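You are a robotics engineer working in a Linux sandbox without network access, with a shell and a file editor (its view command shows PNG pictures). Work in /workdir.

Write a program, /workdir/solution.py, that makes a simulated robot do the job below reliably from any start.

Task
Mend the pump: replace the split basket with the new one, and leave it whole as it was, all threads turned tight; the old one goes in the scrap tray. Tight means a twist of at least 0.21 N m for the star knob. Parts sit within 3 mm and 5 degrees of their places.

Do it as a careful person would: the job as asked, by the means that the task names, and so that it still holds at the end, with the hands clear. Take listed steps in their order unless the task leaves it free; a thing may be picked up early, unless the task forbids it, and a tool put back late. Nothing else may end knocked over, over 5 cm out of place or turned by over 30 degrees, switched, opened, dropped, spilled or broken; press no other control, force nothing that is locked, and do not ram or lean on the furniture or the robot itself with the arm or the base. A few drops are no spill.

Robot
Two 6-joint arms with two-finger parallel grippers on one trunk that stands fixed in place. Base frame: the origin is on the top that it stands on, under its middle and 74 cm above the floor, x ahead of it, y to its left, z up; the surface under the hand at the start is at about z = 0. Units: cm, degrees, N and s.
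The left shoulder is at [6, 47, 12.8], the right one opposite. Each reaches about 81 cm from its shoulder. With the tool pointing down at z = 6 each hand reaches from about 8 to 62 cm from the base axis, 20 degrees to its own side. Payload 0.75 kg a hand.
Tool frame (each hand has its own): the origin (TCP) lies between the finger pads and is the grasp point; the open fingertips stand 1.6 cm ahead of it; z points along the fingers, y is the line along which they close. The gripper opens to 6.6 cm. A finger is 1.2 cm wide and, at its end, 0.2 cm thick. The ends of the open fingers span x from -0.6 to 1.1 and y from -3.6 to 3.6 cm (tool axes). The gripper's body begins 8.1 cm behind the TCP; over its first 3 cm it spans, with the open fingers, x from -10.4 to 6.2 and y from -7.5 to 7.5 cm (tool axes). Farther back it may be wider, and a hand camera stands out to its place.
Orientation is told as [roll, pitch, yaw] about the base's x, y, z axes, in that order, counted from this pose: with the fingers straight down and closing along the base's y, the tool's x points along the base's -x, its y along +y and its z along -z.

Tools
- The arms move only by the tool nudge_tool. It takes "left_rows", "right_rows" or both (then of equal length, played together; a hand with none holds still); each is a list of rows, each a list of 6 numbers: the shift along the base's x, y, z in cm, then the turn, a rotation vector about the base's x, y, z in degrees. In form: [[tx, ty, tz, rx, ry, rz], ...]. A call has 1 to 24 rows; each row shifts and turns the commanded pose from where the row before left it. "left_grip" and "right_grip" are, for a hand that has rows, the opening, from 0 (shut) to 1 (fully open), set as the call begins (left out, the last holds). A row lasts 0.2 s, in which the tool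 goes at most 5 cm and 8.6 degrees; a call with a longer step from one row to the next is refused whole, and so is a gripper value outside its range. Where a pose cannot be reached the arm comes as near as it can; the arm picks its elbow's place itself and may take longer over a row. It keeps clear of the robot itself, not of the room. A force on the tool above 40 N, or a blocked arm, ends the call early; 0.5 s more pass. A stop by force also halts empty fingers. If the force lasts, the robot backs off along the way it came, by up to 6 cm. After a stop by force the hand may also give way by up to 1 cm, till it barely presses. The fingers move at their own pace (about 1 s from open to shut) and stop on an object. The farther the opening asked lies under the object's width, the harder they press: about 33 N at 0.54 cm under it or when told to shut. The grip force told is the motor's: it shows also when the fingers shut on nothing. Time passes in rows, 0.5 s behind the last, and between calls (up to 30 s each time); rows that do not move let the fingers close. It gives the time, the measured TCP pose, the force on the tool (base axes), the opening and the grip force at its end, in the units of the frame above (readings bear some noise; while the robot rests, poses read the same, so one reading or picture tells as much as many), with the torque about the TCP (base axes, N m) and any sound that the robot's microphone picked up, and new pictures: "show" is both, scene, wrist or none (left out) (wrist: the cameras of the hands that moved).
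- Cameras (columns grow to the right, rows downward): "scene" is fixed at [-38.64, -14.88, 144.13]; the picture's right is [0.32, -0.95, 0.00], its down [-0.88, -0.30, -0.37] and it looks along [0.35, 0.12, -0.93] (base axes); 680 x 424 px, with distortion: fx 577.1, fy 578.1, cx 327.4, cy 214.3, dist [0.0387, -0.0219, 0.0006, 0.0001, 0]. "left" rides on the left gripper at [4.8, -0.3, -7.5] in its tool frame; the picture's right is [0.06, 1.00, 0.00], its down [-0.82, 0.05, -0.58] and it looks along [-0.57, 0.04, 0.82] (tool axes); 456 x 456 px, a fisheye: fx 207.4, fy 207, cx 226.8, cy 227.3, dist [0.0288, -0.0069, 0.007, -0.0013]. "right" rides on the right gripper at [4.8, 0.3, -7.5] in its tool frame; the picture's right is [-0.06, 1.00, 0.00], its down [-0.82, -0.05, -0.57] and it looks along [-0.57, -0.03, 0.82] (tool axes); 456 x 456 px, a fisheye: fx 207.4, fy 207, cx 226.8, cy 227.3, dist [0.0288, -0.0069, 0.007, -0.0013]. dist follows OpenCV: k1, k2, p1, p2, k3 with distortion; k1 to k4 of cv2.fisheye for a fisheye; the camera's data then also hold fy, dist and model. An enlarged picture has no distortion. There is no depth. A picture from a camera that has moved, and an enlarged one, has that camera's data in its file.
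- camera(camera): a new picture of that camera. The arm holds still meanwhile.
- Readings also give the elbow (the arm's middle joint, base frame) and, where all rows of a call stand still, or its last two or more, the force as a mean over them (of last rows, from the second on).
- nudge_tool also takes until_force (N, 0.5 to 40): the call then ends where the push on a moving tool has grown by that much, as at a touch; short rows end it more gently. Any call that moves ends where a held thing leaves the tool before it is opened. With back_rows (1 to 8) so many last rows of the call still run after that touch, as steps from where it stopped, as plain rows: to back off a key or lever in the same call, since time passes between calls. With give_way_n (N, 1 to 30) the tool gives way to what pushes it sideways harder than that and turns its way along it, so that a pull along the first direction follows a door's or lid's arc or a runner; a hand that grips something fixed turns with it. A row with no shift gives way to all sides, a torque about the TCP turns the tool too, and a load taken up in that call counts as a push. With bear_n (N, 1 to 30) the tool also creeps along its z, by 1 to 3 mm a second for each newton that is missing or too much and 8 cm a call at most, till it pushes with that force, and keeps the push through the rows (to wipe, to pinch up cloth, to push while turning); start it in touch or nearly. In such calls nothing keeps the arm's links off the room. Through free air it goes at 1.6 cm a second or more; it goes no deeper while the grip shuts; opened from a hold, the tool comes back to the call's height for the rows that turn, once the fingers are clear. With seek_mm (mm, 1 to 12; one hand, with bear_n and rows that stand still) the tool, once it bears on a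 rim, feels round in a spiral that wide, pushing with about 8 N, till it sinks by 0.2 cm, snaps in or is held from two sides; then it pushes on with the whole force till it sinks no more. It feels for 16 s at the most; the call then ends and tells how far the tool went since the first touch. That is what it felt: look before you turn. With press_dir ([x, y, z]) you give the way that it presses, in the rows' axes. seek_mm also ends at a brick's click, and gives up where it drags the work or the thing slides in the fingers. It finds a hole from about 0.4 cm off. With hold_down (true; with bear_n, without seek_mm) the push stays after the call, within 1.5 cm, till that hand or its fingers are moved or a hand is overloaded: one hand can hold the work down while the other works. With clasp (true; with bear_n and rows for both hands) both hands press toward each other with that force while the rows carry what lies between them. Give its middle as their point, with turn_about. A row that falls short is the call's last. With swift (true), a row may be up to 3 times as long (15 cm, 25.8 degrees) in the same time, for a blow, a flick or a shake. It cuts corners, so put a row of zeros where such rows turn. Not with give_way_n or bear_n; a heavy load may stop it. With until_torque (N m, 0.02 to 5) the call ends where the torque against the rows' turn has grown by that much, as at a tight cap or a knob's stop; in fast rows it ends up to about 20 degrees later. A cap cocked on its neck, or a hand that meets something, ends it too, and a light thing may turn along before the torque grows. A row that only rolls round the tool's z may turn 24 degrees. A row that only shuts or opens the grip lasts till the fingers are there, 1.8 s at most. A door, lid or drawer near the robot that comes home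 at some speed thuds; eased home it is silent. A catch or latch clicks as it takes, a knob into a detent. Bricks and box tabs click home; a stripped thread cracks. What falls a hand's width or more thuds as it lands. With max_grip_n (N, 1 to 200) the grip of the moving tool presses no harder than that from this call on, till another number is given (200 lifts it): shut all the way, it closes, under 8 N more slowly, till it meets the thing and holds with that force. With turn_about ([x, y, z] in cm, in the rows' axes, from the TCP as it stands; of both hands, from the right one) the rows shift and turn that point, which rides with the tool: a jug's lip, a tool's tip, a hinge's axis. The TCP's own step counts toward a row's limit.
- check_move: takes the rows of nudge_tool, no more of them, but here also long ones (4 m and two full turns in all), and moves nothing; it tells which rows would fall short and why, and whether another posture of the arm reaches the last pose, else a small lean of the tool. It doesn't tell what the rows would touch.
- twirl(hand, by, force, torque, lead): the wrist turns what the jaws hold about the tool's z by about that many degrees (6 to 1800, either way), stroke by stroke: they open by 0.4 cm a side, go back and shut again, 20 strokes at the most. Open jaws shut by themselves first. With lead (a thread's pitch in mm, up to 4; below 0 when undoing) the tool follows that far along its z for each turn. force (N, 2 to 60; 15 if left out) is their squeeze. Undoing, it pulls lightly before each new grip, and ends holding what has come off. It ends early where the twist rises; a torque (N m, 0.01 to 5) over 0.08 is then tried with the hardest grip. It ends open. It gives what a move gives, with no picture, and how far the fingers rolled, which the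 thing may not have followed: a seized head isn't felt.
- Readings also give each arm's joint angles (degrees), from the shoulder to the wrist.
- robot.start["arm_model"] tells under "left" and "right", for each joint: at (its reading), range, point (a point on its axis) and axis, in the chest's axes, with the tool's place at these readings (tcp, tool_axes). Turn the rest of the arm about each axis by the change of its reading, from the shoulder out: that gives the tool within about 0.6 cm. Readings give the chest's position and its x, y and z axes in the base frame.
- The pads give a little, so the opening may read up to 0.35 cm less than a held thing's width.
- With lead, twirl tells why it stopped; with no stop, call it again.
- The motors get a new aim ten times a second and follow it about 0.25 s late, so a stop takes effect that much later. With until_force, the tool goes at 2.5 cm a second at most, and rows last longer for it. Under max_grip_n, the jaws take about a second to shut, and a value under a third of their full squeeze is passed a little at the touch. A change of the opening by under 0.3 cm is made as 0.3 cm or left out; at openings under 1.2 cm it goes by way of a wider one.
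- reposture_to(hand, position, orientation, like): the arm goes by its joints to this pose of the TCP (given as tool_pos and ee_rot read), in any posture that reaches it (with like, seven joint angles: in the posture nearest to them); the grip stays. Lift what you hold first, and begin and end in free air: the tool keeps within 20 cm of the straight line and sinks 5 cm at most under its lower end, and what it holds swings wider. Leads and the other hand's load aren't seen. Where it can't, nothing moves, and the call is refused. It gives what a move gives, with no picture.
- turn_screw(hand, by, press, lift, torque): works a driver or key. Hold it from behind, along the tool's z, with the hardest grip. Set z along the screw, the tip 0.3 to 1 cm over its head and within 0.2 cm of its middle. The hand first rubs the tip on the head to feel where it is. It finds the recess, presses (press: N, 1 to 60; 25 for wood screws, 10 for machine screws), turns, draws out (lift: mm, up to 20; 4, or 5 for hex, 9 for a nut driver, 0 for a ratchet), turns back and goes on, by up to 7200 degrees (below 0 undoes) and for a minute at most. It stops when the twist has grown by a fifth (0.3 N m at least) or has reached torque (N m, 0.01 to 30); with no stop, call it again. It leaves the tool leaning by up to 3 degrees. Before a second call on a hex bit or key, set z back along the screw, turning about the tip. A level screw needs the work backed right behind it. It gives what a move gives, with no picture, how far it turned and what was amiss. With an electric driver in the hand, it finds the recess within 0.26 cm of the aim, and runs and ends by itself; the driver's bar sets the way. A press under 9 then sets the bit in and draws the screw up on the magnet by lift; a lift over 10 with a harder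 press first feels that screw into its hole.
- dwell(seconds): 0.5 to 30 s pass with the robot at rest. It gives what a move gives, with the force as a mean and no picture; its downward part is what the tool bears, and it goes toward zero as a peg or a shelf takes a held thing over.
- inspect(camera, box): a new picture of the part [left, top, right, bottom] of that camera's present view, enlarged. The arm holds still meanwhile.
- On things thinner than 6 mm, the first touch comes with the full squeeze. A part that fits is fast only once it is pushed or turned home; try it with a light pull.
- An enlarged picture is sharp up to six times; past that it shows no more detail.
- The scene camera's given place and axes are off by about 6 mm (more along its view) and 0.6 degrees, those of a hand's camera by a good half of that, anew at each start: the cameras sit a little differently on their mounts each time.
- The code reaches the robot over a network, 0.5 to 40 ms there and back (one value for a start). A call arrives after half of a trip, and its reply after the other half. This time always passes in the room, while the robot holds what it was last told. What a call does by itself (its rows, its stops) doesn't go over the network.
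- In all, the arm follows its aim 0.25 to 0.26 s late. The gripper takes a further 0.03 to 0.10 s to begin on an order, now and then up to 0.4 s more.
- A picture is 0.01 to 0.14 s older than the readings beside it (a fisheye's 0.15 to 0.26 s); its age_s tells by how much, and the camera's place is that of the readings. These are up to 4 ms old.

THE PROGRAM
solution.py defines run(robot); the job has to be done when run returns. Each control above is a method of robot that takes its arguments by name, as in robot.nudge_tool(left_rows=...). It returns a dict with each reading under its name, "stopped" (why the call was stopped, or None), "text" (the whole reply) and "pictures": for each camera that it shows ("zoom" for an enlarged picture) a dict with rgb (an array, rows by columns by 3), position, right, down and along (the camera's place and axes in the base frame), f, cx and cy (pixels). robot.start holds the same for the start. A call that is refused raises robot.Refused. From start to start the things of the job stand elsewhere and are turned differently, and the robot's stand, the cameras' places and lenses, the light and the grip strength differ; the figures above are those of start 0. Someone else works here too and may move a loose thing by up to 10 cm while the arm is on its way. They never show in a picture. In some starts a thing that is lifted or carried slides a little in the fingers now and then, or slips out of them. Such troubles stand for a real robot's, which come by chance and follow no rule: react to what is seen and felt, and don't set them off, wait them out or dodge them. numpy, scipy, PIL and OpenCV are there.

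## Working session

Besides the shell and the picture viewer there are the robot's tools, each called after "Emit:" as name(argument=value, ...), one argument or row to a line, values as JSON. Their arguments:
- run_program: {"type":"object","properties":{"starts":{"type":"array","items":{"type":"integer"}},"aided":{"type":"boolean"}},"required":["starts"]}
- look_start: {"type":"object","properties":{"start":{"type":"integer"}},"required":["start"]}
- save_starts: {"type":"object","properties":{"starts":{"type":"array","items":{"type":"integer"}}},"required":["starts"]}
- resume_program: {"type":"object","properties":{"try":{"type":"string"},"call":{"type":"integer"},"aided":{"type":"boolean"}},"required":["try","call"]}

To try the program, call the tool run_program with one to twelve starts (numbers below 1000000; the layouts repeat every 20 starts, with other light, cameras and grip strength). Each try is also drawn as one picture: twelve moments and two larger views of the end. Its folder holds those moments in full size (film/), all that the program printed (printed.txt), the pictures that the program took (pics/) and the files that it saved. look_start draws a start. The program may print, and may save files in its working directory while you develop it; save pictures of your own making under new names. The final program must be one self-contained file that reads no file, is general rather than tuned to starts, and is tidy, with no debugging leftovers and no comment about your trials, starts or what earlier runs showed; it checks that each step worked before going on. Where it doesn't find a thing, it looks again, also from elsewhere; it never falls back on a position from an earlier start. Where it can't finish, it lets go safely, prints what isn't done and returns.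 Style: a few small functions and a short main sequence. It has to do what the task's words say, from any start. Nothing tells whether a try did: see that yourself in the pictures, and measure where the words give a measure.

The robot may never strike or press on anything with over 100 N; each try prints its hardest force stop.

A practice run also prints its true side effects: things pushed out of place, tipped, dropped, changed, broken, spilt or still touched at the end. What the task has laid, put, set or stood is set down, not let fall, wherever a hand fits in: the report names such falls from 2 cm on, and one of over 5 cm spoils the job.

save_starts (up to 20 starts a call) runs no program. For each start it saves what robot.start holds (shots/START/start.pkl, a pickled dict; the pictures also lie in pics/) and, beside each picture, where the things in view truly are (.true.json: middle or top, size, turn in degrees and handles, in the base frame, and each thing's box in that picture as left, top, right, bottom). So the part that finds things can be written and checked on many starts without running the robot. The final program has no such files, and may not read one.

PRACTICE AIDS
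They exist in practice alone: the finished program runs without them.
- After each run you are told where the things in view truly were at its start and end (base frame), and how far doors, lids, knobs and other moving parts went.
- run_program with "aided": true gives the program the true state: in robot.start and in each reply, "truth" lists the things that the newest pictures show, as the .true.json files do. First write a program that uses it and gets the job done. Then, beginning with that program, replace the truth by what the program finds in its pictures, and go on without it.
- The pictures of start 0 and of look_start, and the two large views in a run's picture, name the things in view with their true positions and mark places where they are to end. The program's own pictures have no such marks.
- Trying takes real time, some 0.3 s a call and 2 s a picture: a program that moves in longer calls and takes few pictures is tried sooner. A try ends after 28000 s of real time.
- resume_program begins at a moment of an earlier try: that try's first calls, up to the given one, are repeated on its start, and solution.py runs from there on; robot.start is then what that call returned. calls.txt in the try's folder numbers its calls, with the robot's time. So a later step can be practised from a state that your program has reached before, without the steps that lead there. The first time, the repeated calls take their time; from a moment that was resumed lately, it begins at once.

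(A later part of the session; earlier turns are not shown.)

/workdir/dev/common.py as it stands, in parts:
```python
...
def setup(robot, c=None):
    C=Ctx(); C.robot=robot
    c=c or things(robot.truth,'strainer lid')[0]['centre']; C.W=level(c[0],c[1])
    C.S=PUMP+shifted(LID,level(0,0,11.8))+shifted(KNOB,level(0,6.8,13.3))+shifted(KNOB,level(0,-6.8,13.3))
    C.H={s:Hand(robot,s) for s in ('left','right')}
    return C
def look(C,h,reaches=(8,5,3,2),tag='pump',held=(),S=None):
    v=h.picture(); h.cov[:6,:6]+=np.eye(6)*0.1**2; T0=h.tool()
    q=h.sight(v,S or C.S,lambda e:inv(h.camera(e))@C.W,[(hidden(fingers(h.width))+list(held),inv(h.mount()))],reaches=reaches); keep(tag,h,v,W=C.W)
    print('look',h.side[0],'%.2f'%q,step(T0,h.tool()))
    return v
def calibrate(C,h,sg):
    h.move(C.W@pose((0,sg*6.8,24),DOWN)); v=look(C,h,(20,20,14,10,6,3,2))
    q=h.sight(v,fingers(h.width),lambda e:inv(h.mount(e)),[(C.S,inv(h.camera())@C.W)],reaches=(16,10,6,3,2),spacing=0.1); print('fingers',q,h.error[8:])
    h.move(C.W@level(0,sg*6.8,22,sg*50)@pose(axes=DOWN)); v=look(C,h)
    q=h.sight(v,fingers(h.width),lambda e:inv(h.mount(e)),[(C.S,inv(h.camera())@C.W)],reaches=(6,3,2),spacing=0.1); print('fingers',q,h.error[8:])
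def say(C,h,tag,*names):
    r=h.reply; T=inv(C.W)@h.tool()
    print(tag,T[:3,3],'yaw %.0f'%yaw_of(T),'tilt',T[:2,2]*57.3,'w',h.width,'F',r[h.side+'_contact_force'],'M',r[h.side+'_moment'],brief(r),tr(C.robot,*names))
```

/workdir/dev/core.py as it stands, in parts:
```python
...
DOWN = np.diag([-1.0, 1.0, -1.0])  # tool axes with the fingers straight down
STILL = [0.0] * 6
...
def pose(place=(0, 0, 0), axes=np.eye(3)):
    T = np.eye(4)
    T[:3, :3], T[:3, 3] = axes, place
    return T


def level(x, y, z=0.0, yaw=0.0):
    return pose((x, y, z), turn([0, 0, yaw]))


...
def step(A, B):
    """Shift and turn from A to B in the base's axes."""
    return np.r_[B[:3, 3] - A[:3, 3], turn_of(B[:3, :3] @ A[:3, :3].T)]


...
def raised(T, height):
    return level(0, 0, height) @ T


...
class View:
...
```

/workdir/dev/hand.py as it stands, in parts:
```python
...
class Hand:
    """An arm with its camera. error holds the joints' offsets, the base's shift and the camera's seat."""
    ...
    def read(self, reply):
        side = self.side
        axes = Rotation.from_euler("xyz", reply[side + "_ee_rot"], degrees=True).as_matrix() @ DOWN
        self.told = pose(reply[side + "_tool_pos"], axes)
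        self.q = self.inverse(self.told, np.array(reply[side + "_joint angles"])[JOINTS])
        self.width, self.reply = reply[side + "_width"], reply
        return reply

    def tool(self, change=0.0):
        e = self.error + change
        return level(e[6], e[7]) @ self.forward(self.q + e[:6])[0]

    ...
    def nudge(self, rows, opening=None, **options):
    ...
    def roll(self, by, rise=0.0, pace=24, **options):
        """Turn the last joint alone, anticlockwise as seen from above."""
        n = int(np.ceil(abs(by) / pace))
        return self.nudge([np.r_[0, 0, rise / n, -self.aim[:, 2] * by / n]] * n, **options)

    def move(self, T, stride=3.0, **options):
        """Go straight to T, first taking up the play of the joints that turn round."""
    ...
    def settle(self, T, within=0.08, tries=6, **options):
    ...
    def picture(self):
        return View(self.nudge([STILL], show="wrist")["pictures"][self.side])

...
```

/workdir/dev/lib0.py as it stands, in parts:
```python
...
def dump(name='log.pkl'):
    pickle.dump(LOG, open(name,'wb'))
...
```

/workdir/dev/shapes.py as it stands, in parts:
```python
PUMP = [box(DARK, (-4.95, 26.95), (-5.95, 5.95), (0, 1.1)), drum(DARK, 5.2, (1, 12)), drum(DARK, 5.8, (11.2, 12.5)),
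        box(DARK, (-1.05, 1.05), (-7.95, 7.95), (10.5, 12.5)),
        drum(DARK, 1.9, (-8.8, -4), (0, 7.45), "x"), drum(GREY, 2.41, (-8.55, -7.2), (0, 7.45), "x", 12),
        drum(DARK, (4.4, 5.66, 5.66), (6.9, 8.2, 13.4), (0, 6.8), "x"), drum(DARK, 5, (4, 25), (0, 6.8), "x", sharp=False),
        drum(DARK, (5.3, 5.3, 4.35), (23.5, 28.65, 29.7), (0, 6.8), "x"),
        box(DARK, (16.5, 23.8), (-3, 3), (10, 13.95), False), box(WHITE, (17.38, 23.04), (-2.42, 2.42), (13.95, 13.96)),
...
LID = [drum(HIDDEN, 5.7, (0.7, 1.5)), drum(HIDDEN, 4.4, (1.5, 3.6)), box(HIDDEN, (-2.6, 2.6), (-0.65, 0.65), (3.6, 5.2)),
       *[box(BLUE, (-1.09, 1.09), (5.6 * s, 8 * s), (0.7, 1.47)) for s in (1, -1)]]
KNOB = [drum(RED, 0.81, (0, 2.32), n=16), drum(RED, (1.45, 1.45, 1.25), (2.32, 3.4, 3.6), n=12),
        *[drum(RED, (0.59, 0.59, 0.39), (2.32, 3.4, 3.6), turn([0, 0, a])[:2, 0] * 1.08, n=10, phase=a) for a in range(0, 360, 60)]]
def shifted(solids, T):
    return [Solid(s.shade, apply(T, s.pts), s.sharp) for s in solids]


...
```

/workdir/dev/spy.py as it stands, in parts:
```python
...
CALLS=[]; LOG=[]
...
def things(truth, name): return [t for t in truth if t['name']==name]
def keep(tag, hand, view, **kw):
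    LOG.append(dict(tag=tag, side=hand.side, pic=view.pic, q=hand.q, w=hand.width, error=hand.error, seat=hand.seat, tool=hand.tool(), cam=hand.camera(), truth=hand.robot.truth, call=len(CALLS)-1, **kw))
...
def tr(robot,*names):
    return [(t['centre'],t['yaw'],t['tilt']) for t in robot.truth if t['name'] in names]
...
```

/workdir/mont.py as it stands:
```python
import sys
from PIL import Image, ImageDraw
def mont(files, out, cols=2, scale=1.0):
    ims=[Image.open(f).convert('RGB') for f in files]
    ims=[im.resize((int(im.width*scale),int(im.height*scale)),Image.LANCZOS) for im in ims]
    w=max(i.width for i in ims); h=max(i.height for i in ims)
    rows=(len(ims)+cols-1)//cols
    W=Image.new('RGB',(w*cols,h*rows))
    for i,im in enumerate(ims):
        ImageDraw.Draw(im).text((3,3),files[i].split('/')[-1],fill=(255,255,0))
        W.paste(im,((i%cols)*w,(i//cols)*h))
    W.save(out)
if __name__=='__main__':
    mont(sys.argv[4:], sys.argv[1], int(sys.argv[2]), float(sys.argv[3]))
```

```bash
cd /workdir; cat runs/014_start1/printed.txt | sed 's/, (\[16.0, -7.8, 15.1\], -90.0, 0)//' | cut -c1-200 | head -40; ls runs/014_start1/pics | tail; python3 mont.py pics/m.png 3 1 $(ls runs/014_start1/pics/*.png | tail -3)
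```

```text
[ 60.53  24.4   37.92   0.02 118.95  60.2 ]
[  60.53   24.49   37.74   -0.09  118.86 -118.97]
[ 60.5   24.6   37.85   0.03 119.18  59.46]
look l 0.97 [-0.44 -0.72  0.28 -1.38 -4.17  0.23]
fingers 0.9431818181818182 [ 0.32  0.2  -0.16 -0.11  0.1   0.  ]
look l 0.97 [ 0.01  0.02 -0.02  0.06  0.09 -0.02]
fingers 0.9541284403669725 [ 0.31  0.19 -0.16 -0.17  0.12 -0.01]
look l 0.94 [ 0.01 -0.06  0.04 -0.01  0.06  0.04]
at [ 0.02  6.87 16.87] yaw -120 tilt [0.02 0.04] w 4.6 F [0.9, -2.5, 3.0] M [0.06, 0.01, -0.12] time_s: 25.1 [([16.0, 5.8, 15.1], -90.0, 0)]
crack [ 0.01  6.92 16.86] yaw -100 tilt [0.05 0.19] w 2.81 F [2.2, -4.6, 7.7] M [0.18, -0.06, -0.16] time_s: 27.6 [([16.0, 5.8, 15.1], -70.0, 0)]
turn [-0.04  6.78 16.89] yaw 59 tilt [ 0.04 -0.28] w 2.81 F [1.3, -0.3, 3.5] M [-0.15, -0.02, -0.11] time_s: 29.5 [([16.0, 5.8, 15.1], 89.0, 0)]
pull [-0.05  6.77 16.88] yaw 60 tilt [-0.08 -0.13] w 2.81 F [-1.2, 5.2, -20.7] M [-0.53, -0.15, -0.08] time_s: 30.3 [([16.0, 5.8, 15.2], 90.0, 0)]
at [ 0.07  6.73 17.21] yaw -120 tilt [-0.13 -0.21] w 4.62 F [3.2, -8.0, 3.4] M [0.08, -0.05, -0.08] time_s: 35.5 [([16.0, 5.8, 15.1], 90.0, 0)]
turn [ 0.05  6.93 17.09] yaw 60 tilt [0.25 0.06] w 2.81 F [1.3, -3.9, 2.0] M [0.29, -0.21, -0.13] time_s: 38.7 [([16.0, 5.8, 15.2], -91.0, 0)]
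pull [ 0.04  6.91 17.11] yaw 60 tilt [0.19 0.32] w 2.81 F [-3.1, 9.8, -21.7] M [-0.45, -0.09, -0.08] time_s: 39.5 [([16.0, 5.8, 15.2], -90.0, 0)]
at [-0.   6.9 17. ] yaw -120 tilt [ 0.2  -0.04] w 4.62 F [0.6, -1.9, 3.2] M [0.08, 0.07, 0.12] time_s: 43.4 [([16.0, 5.8, 15.2], -90.0, 0)]
turn [-0.06  6.77 16.9 ] yaw 58 tilt [ 0.28 -0.23] w 2.81 F [1.3, -2.6, 2.7] M [0.33, 0.24, -0.13] time_s: 46.6 [([16.0, 5.8, 15.2], 89.0, 0)]
pull [-0.06  6.74 16.92] yaw 59 tilt [0.04 0.49] w 2.81 F [-3.8, 7.0, -22.7] M [-0.45, -0.11, -0.01] time_s: 47.4 [([16.0, 5.8, 15.3], 89.0, 0)]
at [-0.01  6.85 17.03] yaw -120 tilt [-0.1   0.06] w 4.62 F [0.2, -2.5, 3.7] M [0.09, -0.02, -0.05] time_s: 51.4 [([16.0, 5.8, 15.2], 89.0, 0)]
turn [ 0.02  6.84 17.05] yaw 59 tilt [-0.15 -0.01] w 2.81 F [0.0, -1.8, 4.2] M [-0.41, -0.15, -0.12] time_s: 54.7 [([16.0, 5.8, 15.3], -91.0, 0)]
pull [ 0.01  6.83 17.05] yaw 60 tilt [-0.16 -0.04] w 2.81 F [-2.2, 3.5, -21.3] M [-0.51, -0.17, 0.03] time_s: 55.4 [([16.0, 5.8, 15.3], -90.0, 0)]
at [-0.01  6.83 17.2 ] yaw -121 tilt [ 0.19 -0.24] w 4.62 F [0.3, -2.0, 3.5] M [0.11, 0.07, 0.12] time_s: 59.7 [([16.0, 5.8, 15.3], -90.0, 0)]
turn [-0.01  6.84 17.11] yaw 58 tilt [ 0.34 -0.15] w 2.81 F [-0.4, 1.6, 1.8] M [0.18, 0.15, -0.14] time_s: 63.0 [([16.0, 5.8, 15.3], 89.0, 0)]
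pull [-0.01  6.82 17.13] yaw 59 tilt [0.27 0.1 ] w 2.81 F [-0.3, 5.6, -21.7] M [-0.5, -0.08, -0.03] time_s: 63.7 [([16.0, 5.8, 15.4], 89.0, 0)]
at [-0.06  6.83 17.11] yaw -121 tilt [0.06 0.31] w 4.62 F [-1.0, 2.0, -3.7] M [-0.1, 0.08, -0.05] time_s: 68.3 [([16.0, 5.8, 15.3], 89.0, 0)]
turn [-0.    6.84 17.34] yaw 59 tilt [0.06 0.32] w 2.81 F [0.5, -0.8, -0.5] M [-0.26, 0.22, -0.11] time_s: 71.6 [([16.0, 5.8, 15.4], -91.0, 0)]
pull [-0.    6.83 17.34] yaw 60 tilt [-0.02  0.56] w 2.81 F [-3.5, 10.2, -15.6] M [-0.49, -0.06, -0.09] time_s: 72.3 [([16.0, 5.8, 15.4], -90.0, 0)]
at [-0.02  6.85 17.32] yaw -120 tilt [-0.22  0.22] w 4.62 F [0.0, 0.4, -5.0] M [-0.13, 0.04, -0.1] time_s: 76.8 [([16.0, 5.8, 15.4], -90.0, 0)]
turn [-0.    6.82 17.42] yaw 60 tilt [-0.19  0.1 ] w 2.81 F [-0.3, 3.1, -4.0] M [-0.42, 0.16, -0.11] time_s: 80.1 [([16.0, 5.8, 15.5], 90.0, 0)]
pull [-0.03  6.81 17.44] yaw 60 tilt [-0.14  0.15] w 2.81 F [-2.2, 7.1, -16.0] M [-0.49, -0.07, -0.11] time_s: 80.9 [([16.0, 5.8, 15.5], 90.0, 0)]
at [-0.08  6.84 17.36] yaw -120 tilt [-0.11  0.03] w 4.62 F [-1.4, 9.1, -4.3] M [-0.04, -0.06, -0.1] time_s: 85.8 [([16.0, 5.8, 15.4], 90.0, 0)]
turn [ 0.03  6.9  17.45] yaw 60 tilt [-0.06  0.5 ] w 2.81 F [-0.4, 9.0, 0.4] M [-0.37, 0.0, -0.11] time_s: 89.1 [([16.0, 5.8, 15.5], -90.0, 0)]
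pull [ 0.03  6.89 17.46] yaw 60 tilt [-0.16  0.52] w 2.81 F [-1.7, 11.4, -20.0] M [-0.48, -0.02, -0.09] time_s: 89.8 [([16.0, 5.8, 15.5], -90.0, 0)]
at [-0.02  6.8  17.73] yaw -120 tilt [ 0.06 -0.11] w 4.62 F [-2.7, 9.7, -3.5] M [-0.11, -0.12, -0.11] time_s: 95.2 [([16.0, 5.8, 15.5], -90.0, 0)]
turn [ 0.05  6.92 17.82] yaw 60 tilt [-0.13  0.19] w 2.81 F [-2.4, 6.7, -0.6] M [-0.53, -0.31, -0.1] time_s: 98.5 [([16.0, 5.8, 15.5], 90.0, 0)]
pull [ 0.04  6.91 17.83] yaw 60 tilt [-0.18  0.29] w 2.81 F [-4.0, 10.0, -20.2] M [-0.43, -0.26, -0.12] time_s: 99.2 [([16.0, 5.8, 15.6], 90.0, 0)]
at [-0.03  6.88 17.53] yaw -121 tilt [ 0.08 -0.04] w 4.62 F [0.8, -1.7, 4.4] M [0.05, 0.07, 0.12] time_s: 103.0 [([16.0, 5.8, 15.5], 90.0, 0)]
turn [-0.01  6.83 17.5 ] yaw 58 tilt [ 0.3  -0.19] w 2.81 F [0.3, 2.8, 2.7] M [0.24, 0.19, -0.12] time_s: 106.3 [([16.0, 5.8, 15.6], -91.0, 0)]
pull [-0.02  6.8  17.5 ] yaw 59 tilt [0.23 0.04] w 2.81 F [-2.1, 8.1, -19.4] M [-0.45, -0.09, -0.08] time_s: 107.0 [([16.0, 5.8, 15.6], -91.0, 0)]
at [-0.06  6.72 17.69] yaw -121 tilt [ 0.06 -0.26] w 4.62 F [0.8, -1.6, 3.7] M [0.1, -0.02, -0.13] time_s: 110.9 [([16.0, 5.8, 15.6], -91.0, 0)]
009_left.json
009_left.png
017_left.json
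017_left.png
126_left.json
126_left.png
128_left.json
128_left.png
129_zoom.json
129_zoom.png
```

View /workdir/pics/m.png

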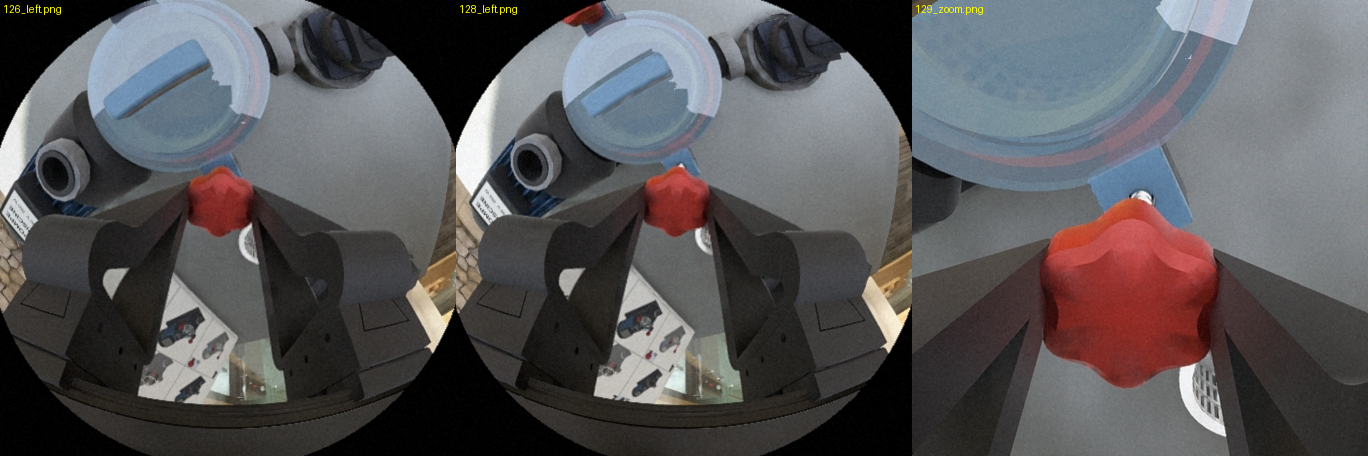

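```bash
cd /workdir/dev; cat dv.py plot.py; cat ../shots/1/pics/000_scene.true.json | head -c 1800; echo; python3 - <<'EOF'
import json,numpy as np,cv2
img=np.full((4*260,5*300,3),255,np.uint8)
for s in range(20):
    T=json.load(open(f'../shots/{s}/pics/000_scene.true.json'))
    if isinstance(T,dict): T=T.get('things') or list(T.values())[0]
    ox,oy=(s%5)*300+150,(s//5)*260+200
    P=lambda x,y:(int(ox-y*2.4),int(oy-x*2.4))
    for x in range(-20,80,10): cv2.line(img,P(x,-60),P(x,60),(235,235,235))
    for y in range(-60,61,10): cv2.line(img,P(-20,y),P(70,y),(235,235,235))
    for c in ((0,0),(6,47),(6,-47)): cv2.circle(img,P(*c),int(2.4*(5 if c[1]==0 else 10)),(0,0,0))
    for t in T:
        if t['name']=='poolpump scrap': continue
        c=np.array(t['centre'][:2]); a=np.radians(t['yaw']); R=np.array([[np.cos(a),-np.sin(a)],[np.sin(a),np.cos(a)]]); h=np.array(t['size'][:2])/2
        pts=[P(*(c+R@(h*k))) for k in ((1,1),(1,-1),(-1,-1),(-1,1))]
        cv2.polylines(img,[np.array(pts)],True,{'scrap tray':(0,160,0),'new basket':(200,0,200),'star knob':(0,0,255)}.get(t['name'],(90,90,90)))
    cv2.putText(img,str(s),(ox-140,oy-180),0,0.5,(0,0,0))
cv2.imwrite('../pics/m.png',img)
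EOF
```

```text
import pickle, sys, time, glob, json
from PIL import Image
for f in ('core.py','hand.py','shapes.py'): exec(open('/workdir/dev/'+f).read())
np.set_printoptions(precision=2, suppress=True, linewidth=200)
def log(run): return pickle.load(open(glob.glob(f'/workdir/runs/{run}*/log.pkl')[0],'rb'))
def calls(run): return pickle.load(open(glob.glob(f'/workdir/runs/{run}*/calls.pkl')[0],'rb'))
def sheet(ims,cols,scale=1,out='/workdir/pics/m.png',labels=None):
    ims=[cv2.resize(np.ascontiguousarray(i),None,fx=scale,fy=scale,interpolation=cv2.INTER_AREA if scale<1 else cv2.INTER_CUBIC) for i in ims]
    h=max(i.shape[0] for i in ims); w=max(i.shape[1] for i in ims); W=np.zeros((h*((len(ims)+cols-1)//cols),w*cols,3),np.uint8)
    for k,i in enumerate(ims):
        if labels: cv2.putText(i,str(labels[k]),(3,14),0,0.5,(255,255,0),1)
        W[k//cols*h:k//cols*h+i.shape[0],k%cols*w:k%cols*w+i.shape[1]]=i
    Image.fromarray(W).save(out)
def draw(view,info,scale=1,im=None):
    if im is None: im=cv2.resize(view.pic['rgb'],None,fx=scale,fy=scale,interpolation=cv2.INTER_CUBIC)
    for u,g in zip(info.get('uv',[]),info.get('good',[])):
        cv2.circle(im,tuple(np.round(((u+.5)*scale-.5)*16).astype(int)),14,(0,255,0) if g else (255,0,255),-1,cv2.LINE_AA,4)
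    return im
def things(truth, name): return [t for t in truth if t['name']==name]
def bundle(items,PAR,build,fixed=(),rounds=4,reaches=(4,3),sig=0.3,spacing=0.25,base=()):
    """items: dict(v,T,others,kind,sigma[,T0]); build(par,item)->solids"""
    PAR=dict(PAR); P0=dict(PAR); names=[n for n in PAR if n not in fixed]
    for rd in range(rounds):
        H=np.zeros((len(names),)*2); b=np.zeros(len(names)); qs=[]; cache={}
        for it in items:
            key=it.get('kind')
            if key not in cache:
                cache[key]=(build(PAR,it),[[so.pts for so in build({**PAR,n:PAR[n]+1e-3},it)] for n in names])
            S,dS=cache[key]; v=it['v']; info={}; sg=np.array(it.get('sigma',(2,2,2,5,5,5)),float); T0=it.get('T0',it['T'])
            T,_,q=fit(v,S,T0,sg,it['others'],reaches=reaches,spacing=spacing,start=it['T'],info=info)
            if q==0: continue
            it['T']=T; qs.append(q); it['q']=q; it['info']=info
            I=info['I']; si,a,c=I[:,:3].T.astype(int); t=I[:,3:4]; n=info['n']
            st=np.cumsum([0]+[len(so.pts) for so in S])
            def pts(Ps): V=np.concatenate(Ps); return V[st[si]+a]*(1-t)+V[st[si]+c]*t
            f=lambda T,X:((v.project(apply(T,X))-info['tgt'])*n).sum(1)
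            X=pts([so.pts for so in S]); r=f(T,X)
            Jp=np.array([(f(T@twist(e),X)-r)/1e-3 for e in np.eye(6)*1e-3]).T
            Jm=np.array([(f(T,pts(d))-r)/1e-3 for d in dS]).T
            cc=reaches[-1] if rd<rounds-2 else 1.2
            w=info['w']/(1+(r/cc)**2)**2
            A=Jp.T@(Jp*w[:,None])+np.diag(4/sg**2); B=Jp.T@(Jm*w[:,None])
            H+=Jm.T@(Jm*w[:,None])-B.T@np.linalg.solve(A,B); b+=Jm.T@(w*r)-B.T@np.linalg.solve(A,Jp.T@(w*r)+4*gap(T0,T)/sg**2)
        x=np.array([PAR[n]-P0[n] for n in names]); H+=np.eye(len(names))*4/sig**2
        dx=-np.linalg.solve(H,b+x*4/sig**2)
        for n,d in zip(names,dx): PAR[n]=round(float(PAR[n]+d),3)
        print('r%d q %.3f step %.2f;'%(rd,np.mean(qs),abs(dx).max()),end=' ',flush=True)
    sd=np.sqrt(np.diag(inv(H)))
    print('\n'+' '.join('%s=%.2f(%.0f)'%(n,PAR[n],s*1000) for n,s in zip(names,sd)))
    return PAR
import numpy as np
from PIL import Image, ImageDraw
COL=[(0,80,220),(220,60,0),(0,150,0),(150,0,150),(0,150,150),(120,120,0)]
def grid(panels, cols, out='/workdir/pics/m.png', w=480, h=170):
    rows=(len(panels)+cols-1)//cols
    W=Image.new('RGB',(w*cols,h*rows),'white'); d=ImageDraw.Draw(W)
    for i,(title,series) in enumerate(panels):
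        x0,y0=(i%cols)*w+45,(i//cols)*h+12; pw,ph=w-55,h-28
        S=[(np.arange(len(s[1])) if s[0] is None else np.array(s[0],float),np.array(s[1],float),s[2] if len(s)>2 else '-') for s in series]
        xs=np.concatenate([s[0] for s in S]); ys=np.concatenate([s[1] for s in S])
        xa,xb,ya,yb=np.nanmin(xs),np.nanmax(xs)+1e-9,np.nanmin(ys),np.nanmax(ys)+1e-9
        d.rectangle([x0,y0,x0+pw,y0+ph],outline='gray'); d.text((x0,y0-11),title,fill='black')
        d.text((x0-42,y0),'%.2f'%yb,fill='black'); d.text((x0-42,y0+ph-10),'%.2f'%ya,fill='black')
        d.text((x0,y0+ph+1),'%.2f'%xa,fill='black'); d.text((x0+pw-30,y0+ph+1),'%.2f'%xb,fill='black')
        if ya<0<yb: yy=y0+ph*yb/(yb-ya); d.line([x0,yy,x0+pw,yy],fill=(210,210,210))
        if xa<0<xb: xx=x0-pw*xa/(xb-xa); d.line([xx,y0,xx,y0+ph],fill=(210,210,210))
        for k,(x,y,m) in enumerate(S):
            P=[(x0+pw*(a-xa)/(xb-xa),y0+ph*(yb-b)/(yb-ya)) for a,b in zip(x,y) if np.isfinite(b)]
            if '-' in m: d.line(P,fill=COL[k%6])
            if '.' in m:
                for a,b in P: d.ellipse([a-1,b-1,a+1,b+1],fill=COL[k%6])
    W.save(out)
{"time_s": 0.0, "things": [{"name": "new basket", "centre": [15.8, 19.9, 4.0], "size": [8.8, 8.8, 8.0], "yaw": -2.0, "tilt": 0, "foot_top_z": [0.0, 8.0], "box": [255, 214, 289, 249]}, {"name": "strainer lid", "centre": [16.0, -1.0, 14.4], "size": [16.0, 11.4, 5.2], "yaw": -90.0, "tilt": 0, "foot_top_z": [11.8, 17.0], "box": [322, 200, 386, 247]}, {"name": "star knob", "centre": [16.0, 5.8, 15.1], "size": [2.9, 3.4, 3.6], "yaw": -90.0, "tilt": 0, "foot_top_z": [13.3, 16.9], "box": [320, 211, 333, 226]}, {"name": "star knob", "centre": [16.0, -7.8, 15.1], "size": [2.9, 3.4, 3.6], "yaw": -90.0, "tilt": 0, "foot_top_z": [13.3, 16.9], "box": [376, 213, 389, 228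]}, {"name": "poolpump scrap", "top": [21.5, -28.4, 0.4], "size": [16.4, 14.4], "yaw": -115.0}, {"name": "pool pump", "centre": [26.4, -1.0, 7.3], "size": [16.0, 38.4, 14.6], "yaw": -90.0, "tilt": 0, "foot_top_z": [0.0, 14.6], "box": [322, 118, 385, 265]}, {"name": "scrap tray", "centre": [21.5, -28.4, 1.4], "size": [17.0, 15.0, 2.8], "yaw": -115.0, "tilt": 0, "foot_top_z": [0.0, 2.8], "box": [414, 182, 494, 257]}, {"name": "pool pump leaflet", "centre": [45.2, 32.8, 13.3], "size": [42.0, 19.3, 26.5], "yaw": -91.0, "tilt": 0, "foot_top_z": [0.0, 26.5], "box": [133, 63, 307, 169]}]}Traceback (most recent call last):
  File "<stdin>", line 13, in <module>
KeyError: 'yaw'
```

View /workdir/pics/m.png

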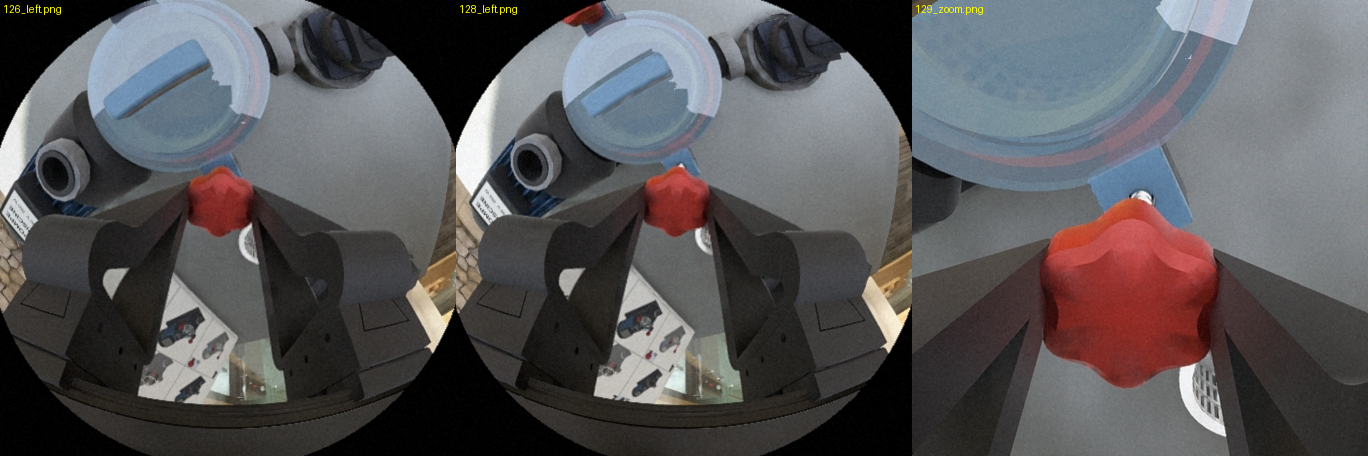

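```bash
cd /workdir/dev; cat > lay.py <<'EOF'
import json,numpy as np,cv2
img=np.full((4*260,5*300,3),255,np.uint8)
for s in range(20):
    T=json.load(open(f'../shots/{s}/pics/000_scene.true.json'))['things']
    ox,oy=(s%5)*300+150,(s//5)*260+200
    P=lambda x,y:(int(ox-y*2.4),int(oy-x*2.4))
    for x in range(-20,80,10): cv2.line(img,P(x,-60),P(x,60),(235,235,235))
    for y in range(-60,61,10): cv2.line(img,P(-20,y),P(70,y),(235,235,235))
    for c in ((0,0),(6,47),(6,-47)): cv2.circle(img,P(*c),int(2.4*(5 if c[1]==0 else 10)),(0,0,0))
    for t in T:
        if t['name']=='poolpump scrap': continue
        if 'yaw' not in t: print(s,t); continue
        c=np.array(t['centre'][:2]); a=np.radians(t['yaw']); R=np.array([[np.cos(a),-np.sin(a)],[np.sin(a),np.cos(a)]]); h=np.array(t['size'][:2])/2
        pts=[P(*(c+R@(h*k))) for k in ((1,1),(1,-1),(-1,-1),(-1,1))]
        cv2.polylines(img,[np.array(pts)],True,{'scrap tray':(0,160,0),'new basket':(200,0,200),'star knob':(0,0,255)}.get(t['name'],(90,90,90)))
    cv2.putText(img,str(s),(ox-140,oy-180),0,0.5,(0,0,0))
cv2.imwrite('../pics/m.png',img)
EOF
python3 lay.py | cut -c1-200; cd ..; python3 mont.py pics/sc.png 4 0.55 $(for i in $(seq 0 19); do echo shots/$i/pics/000_scene.png; done)
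```

```text
5 {'name': 'garden sliding door', 'centre': [51.7, 71.3, 39.4], 'handles': [[-14.5, 77.1, 29.0]], 'moves': 'slides', 'axis': [1.0, 0.0, 0.0], 'now': 125.0, 'shut_open': [0.0, 125.0], 'box': [-28, -7, 
8 {'name': 'garden sliding door', 'centre': [46.7, 71.3, 39.4], 'handles': [[-19.5, 77.1, 29.0]], 'moves': 'slides', 'axis': [1.0, 0.0, 0.0], 'now': 125.0, 'shut_open': [0.0, 125.0], 'box': [-28, -7, 
```

View /workdir/pics/m.png

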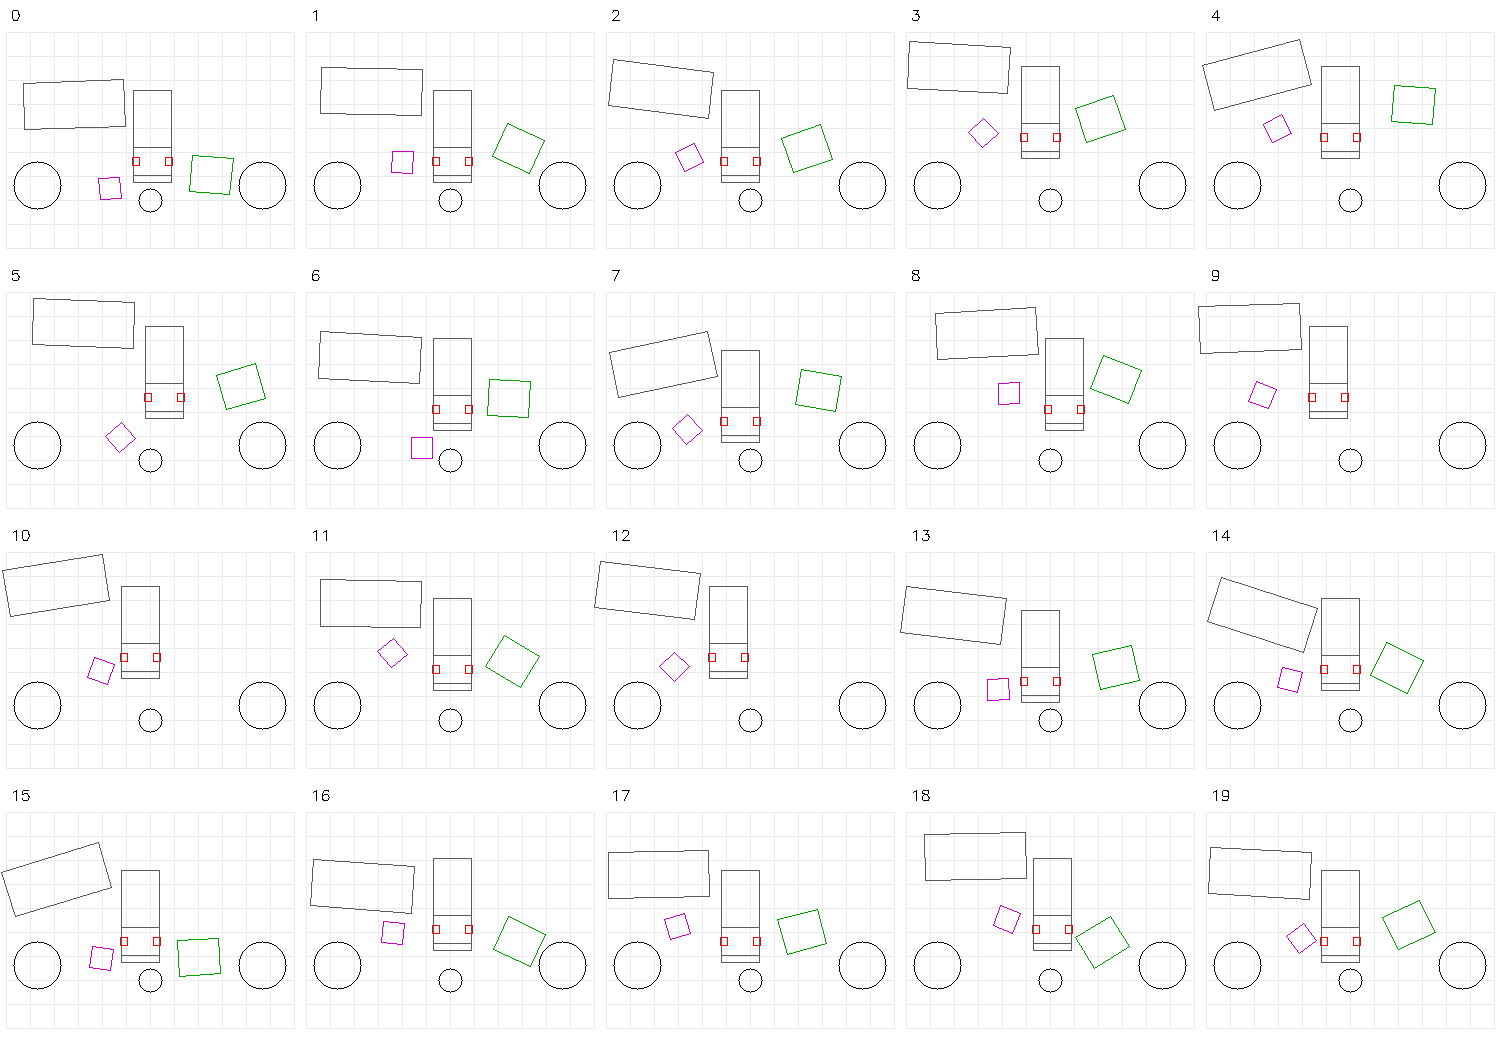

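View /workdir/pics/sc.png

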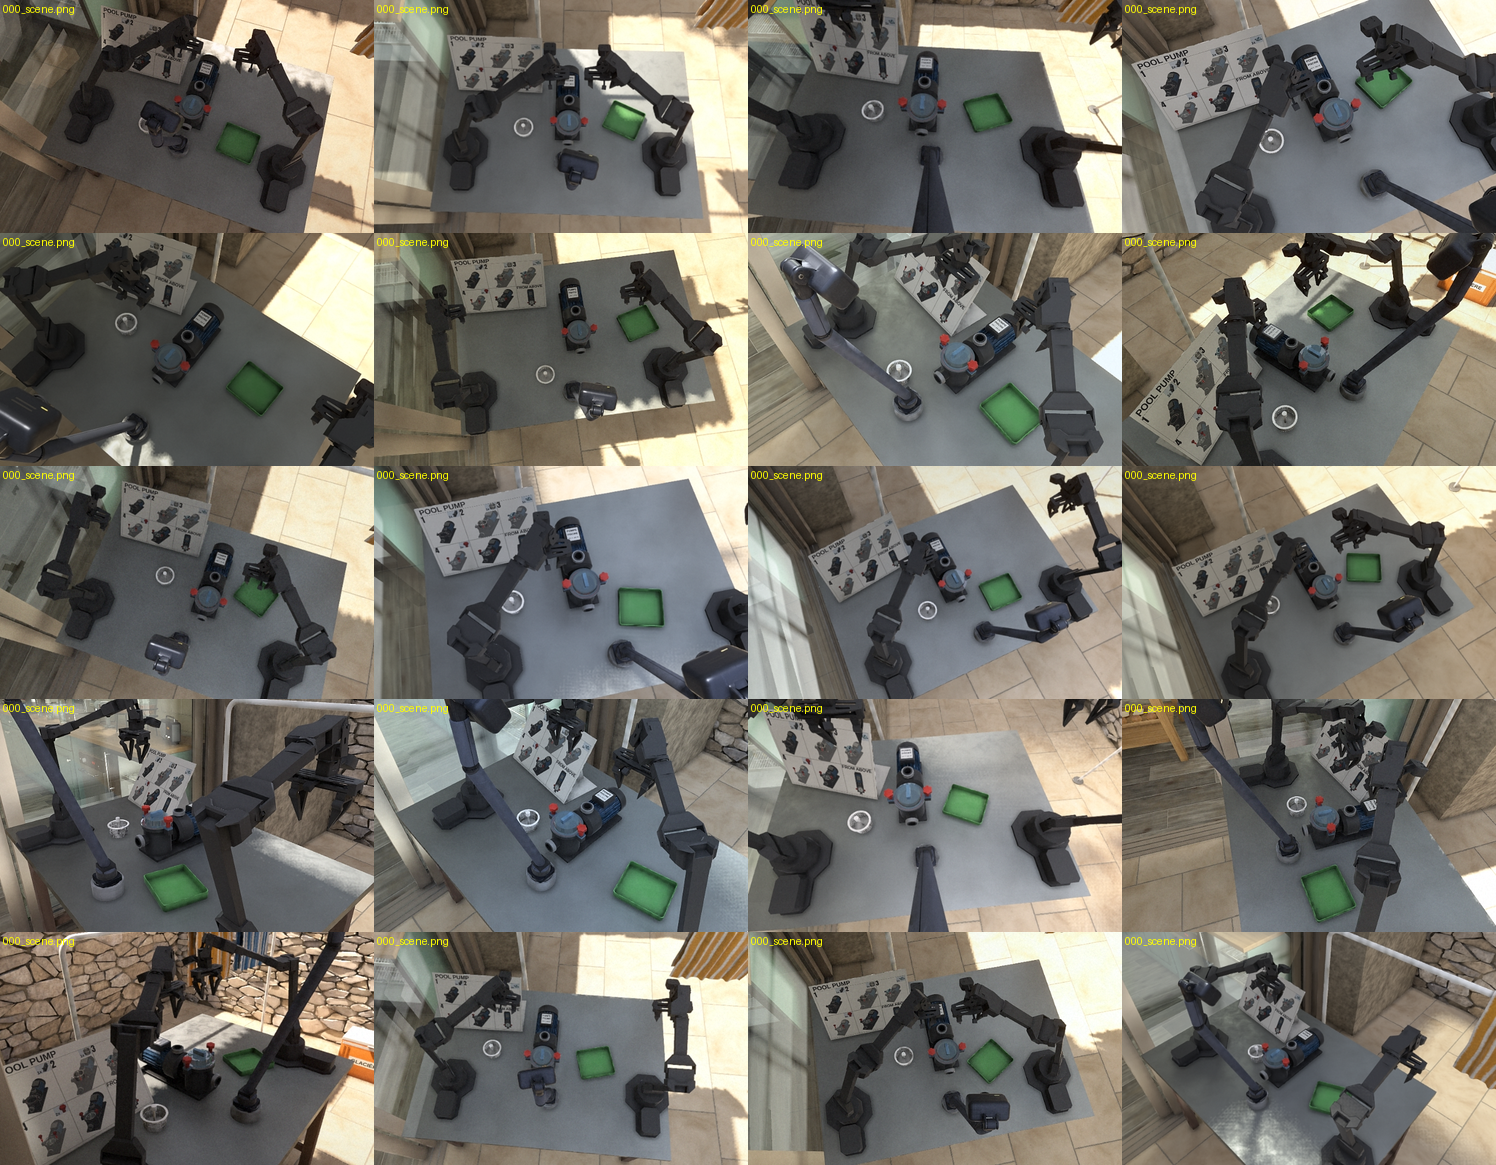

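```bash
cd /workdir/dev; cat >> spy.py <<'EOF'
BASE=[0]
def checkpoint(name,C):
    r=C.robot; C.robot=None
    for h in C.H.values(): h.robot=None
    st={k:v for k,v in vars(C).items()}
    H={s:{k:v for k,v in vars(h).items() if k!='reply'} for s,h in C.H.items()}; st['H']=H
    st={k:v for k,v in st.items() if k!='S'}
    n=BASE[0]+len(CALLS)-1
    pickle.dump((n,st),open(f'ck_{name}.pkl','wb')); print('CHECKPOINT',name,n)
    C.robot=r
    for h in C.H.values(): h.robot=r
def restore(robot,run,name,C):
    n,st=pickle.load(open(f'/workdir/runs/{run}/ck_{name}.pkl','rb')); BASE[0]=n
    vars(C).update(st); C.robot=robot
    for s,d in st['H'].items():
        h=Hand.__new__(Hand); vars(h).update(d); h.robot=robot; h.reply=robot.start; C.H[s]=h
    return C
EOF
cat > e9.py <<'EOF'
def unscrew(C,h,sg):
    W=C.W; A=W@level(0,sg*6.8,0,-120 if sg>0 else -60)
    h.settle(A@pose((0,0,20),DOWN),opening=4.6); look(C,h)
    for i in range(20):
        T=A@pose((0,0,17.1+0.05*i),DOWN)
        if i==0 or norm(step(h.tool(),T)[:3])>0.2: h.settle(T,within=0.12)
        h.nudge([STILL],opening=0)
        h.roll(180); T=h.tool()
        h.move(raised(T,0.5))
        if h.tool()[2,3]-T[2,3]>0.28: say(C,h,'free %d'%i,'star knob'); break
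        h.move(T,opening=4.6); h.roll(-180)
    h.move(raised(h.tool(),3))
def main(robot):
    C=setup(robot); W=C.W; L,R=C.H['left'],C.H['right']
    R.move(pose((26,-35,30),DOWN))
    C.spot={}
    for h,sg,spot,home in ((L,1,(3,23),(22,30,36)),(R,-1,(5,-20),None)):
        h.read(robot.dwell(seconds=0.5))
        calibrate(C,h,sg); unscrew(C,h,sg); keep('knob in hand',h,h.picture())
        dz=h.tool()[2,3]-max(t[0][2] for t in tr(robot,'star knob'))+1.8
        h.move(pose((*spot,22),DOWN)); h.settle(pose((*spot,dz+1.5),DOWN),within=0.15); say(C,h,'over','star knob')
        h.move(pose((*spot,dz-0.2),DOWN)); say(C,h,'down','star knob')
        h.nudge([STILL],opening=5); say(C,h,'open','star knob'); h.move(raised(h.tool(),6)); keep('knob on table',h,h.picture()); say(C,h,'up','star knob')
        h.move(raised(h.tool(),14))
        if home: h.move(pose(home,DOWN))
        C.S=C.S[:-len(KNOB)] if sg<0 else PUMP+shifted(LID,level(0,0,11.8))+shifted(KNOB,level(0,-6.8,13.3))
    checkpoint('knobs',C)
    h=R
    for y,yaw in ((-6.8,60),(0,0)):
        h.settle(W@level(0,y,21,yaw)@pose(axes=DOWN),opening=3); look(C,h,tag='lid on')
    h.settle(W@pose((0,0,17.15),DOWN)); h.nudge([STILL],opening=0); say(C,h,'grip','strainer lid'); keep('lid in hand',h,h.picture())
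    for i in range(5): h.move(raised(h.tool(),0.6)); say(C,h,'lift','strainer lid')
    h.move(raised(h.tool(),4)); keep('lid in hand',h,h.picture())
    spot=(38,-22)
    h.move(pose((*spot,24),DOWN)); keep('lid in hand',h,h.picture()); dz=h.tool()[2,3]-things(robot.truth,'strainer lid')[0]['foot_top_z'][0]
    h.settle(pose((*spot,dz+1.5),DOWN),within=0.15); h.move(pose((*spot,dz-0.2),DOWN)); say(C,h,'down','strainer lid')
    h.nudge([STILL],opening=3.5); h.move(raised(h.tool(),7)); keep('lid on table',h,h.picture()); say(C,h,'up','strainer lid')
    h.move(raised(h.tool(),12),opening=6.6); C.S=PUMP
    checkpoint('open',C)
    for p,yaw in (((0,0,22),0),((-3,0,26),0),((0,-4,19),60),((0,-2,19),-60),((5,-3,20),0)):
        h.move(W@level(*p,yaw)@pose(axes=DOWN)); look(C,h,tag='open')
    keep('z',h,View(robot.inspect(camera='right',box=[128,20,328,220])['pictures']['zoom']))
    print(robot.truth)
EOF
cat core.py hand.py shapes.py spy.py common.py e9.py > ../solution.py
```

```text
(no output)
```

Emit:
run_program(
  starts=[1],
  aided=true,
)

```text
start 1: the program ran to its end; ended at 347 s after 287 calls; force stops 0; side effects: none; picture: runs/015_start1/film.png
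truly, at the start (base frame, cm): new basket middle [15.8, 19.9, 4.0], turned -2.0 degrees; strainer lid middle [16.0, -1.0, 14.4], turned -90.0 degrees; star knob middle [16.0, 5.8, 15.1], turned -90.0 degrees; star knob middle [16.0, -7.8, 15.1], turned -90.0 degrees; poolpump scrap top [21.5, -28.4, 0.4], turned -115.0 degrees; pool pump middle [26.4, -1.0, 7.3], turned -90.0 degrees; scrap tray middle [21.5, -28.4, 1.4], turned -115.0 degrees; pool pump leaflet middle [45.2, 32.8, 13.3], turned -91.0 degrees
truly, at the end (base frame, cm): new basket middle [15.8, 19.9, 4.0], turned -2.0 degrees; strainer lid middle [38.0, -22.1, 2.6], turned -90.0 degrees; star knob middle [2.7, 22.8, 1.8], turned -150.0 degrees; star knob middle [5.0, -19.9, 1.8], turned -30.0 degrees; split basket middle [16.0, -1.0, 10.7], turned -90.0 degrees; poolpump scrap top [21.5, -28.4, 0.4], turned -115.0 degrees; pool pump middle [26.4, -1.0, 7.3], turned -90.0 degrees; scrap tray middle [21.5, -28.4, 1.4], turned -115.0 degrees; pool pump leaflet middle [45.2, 32.8, 13.3], turned -91.0 degrees
.13] time_s: 311.4 [([16.0, -1.1, 14.4], -90.0, 0)]
lift [ 0.03 -0.07 17.54] yaw -0 tilt [-0.09 -0.04] w 1.31 F [0.6, 5.1, -3.1] M [0.02, -0.06, 0.09] time_s: 313.0 [([16.0, -1.1, 14.9], -90.0, 0)]
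lift [-0.   -0.09 17.88] yaw -0 tilt [-0.18  0.06] w 1.31 F [0.1, 3.7, -7.9] M [0.28, -0.06, 0.04] time_s: 313.7 [([15.9, -1.1, 15.3], -90.0, 0)]
lift [-0.02 -0.09 18.56] yaw -0 tilt [-0.29  0.06] w 1.31 F [-0.9, 0.5, -6.5] M [0.28, -0.06, 0.05] time_s: 314.4 [([15.9, -1.1, 15.9], -90.0, 0)]
lift [-0.01 -0.14 19.34] yaw -0 tilt [-0.29 -0.04] w 1.31 F [-0.2, -3.5, -5.2] M [0.1, 0.05, 0.06] time_s: 315.2 [([15.9, -1.2, 16.8], -90.0, 0)]
lift [-0.01 -0.17 20.12] yaw -0 tilt [-0.28 -0.04] w 1.31 F [-2.7, -12.2, -5.7] M [0.06, 0.06, 0.08] time_s: 315.9 [([15.9, -1.2, 17.5], -90.0, 0)]
down [ 22.08 -21.15   5.45] yaw 0 tilt [-0.01 -0.03] w 1.31 F [0.4, 2.3, 2.2] M [0.03, 0.11, -0.14] time_s: 324.3 [([38.0, -22.1, 2.7], -90.0, 0)]
up [ 22.03 -21.29  12.25] yaw 0 tilt [-0.11 -0.32] w 3.51 F [-1.6, 0.5, -5.8] M [0.01, -0.13, -0.04] time_s: 327.3 [([38.0, -22.1, 2.6], -90.0, 0)]
CHECKPOINT open 276
look r 0.95 [ 0.04 -0.05  0.   -0.1   0.01 -0.07]
look r 0.96 [-0.01 -0.03  0.04 -0.01 -0.01 -0.01]
look r 0.90 [-0.    0.01 -0.01 -0.02  0.02 -0.  ]
look r 0.88 [-0.01  0.01 -0.    0.    0.02 -0.02]
look r 0.92 [ 0.03  0.02 -0.04 -0.02  0.01  0.04]
[{'name': 'new basket', 'centre': [15.8, 19.9, 4.0], 'size': [8.8, 8.8, 8.0], 'yaw': -2.0, 'tilt': 0, 'foot_top_z': [0.0, 8.0]}, {'name': 'strainer lid', 'centre': [38.0, -22.1, 2.6], 'size': [16.0, 11.4, 5.2], 'yaw': -90.0, 'tilt': 0, 'foot_top_z': [0.0, 5.2]}, {'name': 'star knob', 'centre': [2.7, 22.8, 1.8], 'size': [2.9, 3.4, 3.6], 'yaw': -150.0, 'tilt': 0, 'foot_top_z': [0.0, 3.6]}, {'name': 'star knob', 'centre': [5.0, -19.9, 1.8], 'size': [2.9, 3.4, 3.6], 'yaw': -30.0, 'tilt': 0, 'foot_top_z': [0.0, 3.6]}, {'name': 'split basket', 'centre': [16.0, -1.0, 10.7], 'size': [8.8, 8.8, 8.0], 'yaw': -90.0, 'tilt': 0, 'foot_top_z': [6.7, 14.7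]}, {'name': 'poolpump scrap', 'top': [21.5, -28.4, 0.4], 'size': [16.4, 14.4], 'yaw': -115.0}, {'name': 'pool pump', 'centre': [26.4, -1.0, 7.3], 'size': [16.0, 38.4, 14.6], 'yaw': -90.0, 'tilt': 0, 'foot_top_z': [0.0, 14.6]}, {'name': 'scrap tray', 'centre': [21.5, -28.4, 1.4], 'size': [17.0, 15.0, 2.8], 'yaw': -115.0, 'tilt': 0, 'foot_top_z': [0.0, 2.8]}, {'name': 'pool pump leaflet', 'centre': [45.2, 32.8, 13.3], 'size': [42.0, 19.3, 26.5], 'yaw': -91.0, 'tilt': 0, 'foot_top_z': [0.0, 26.5]}]
```

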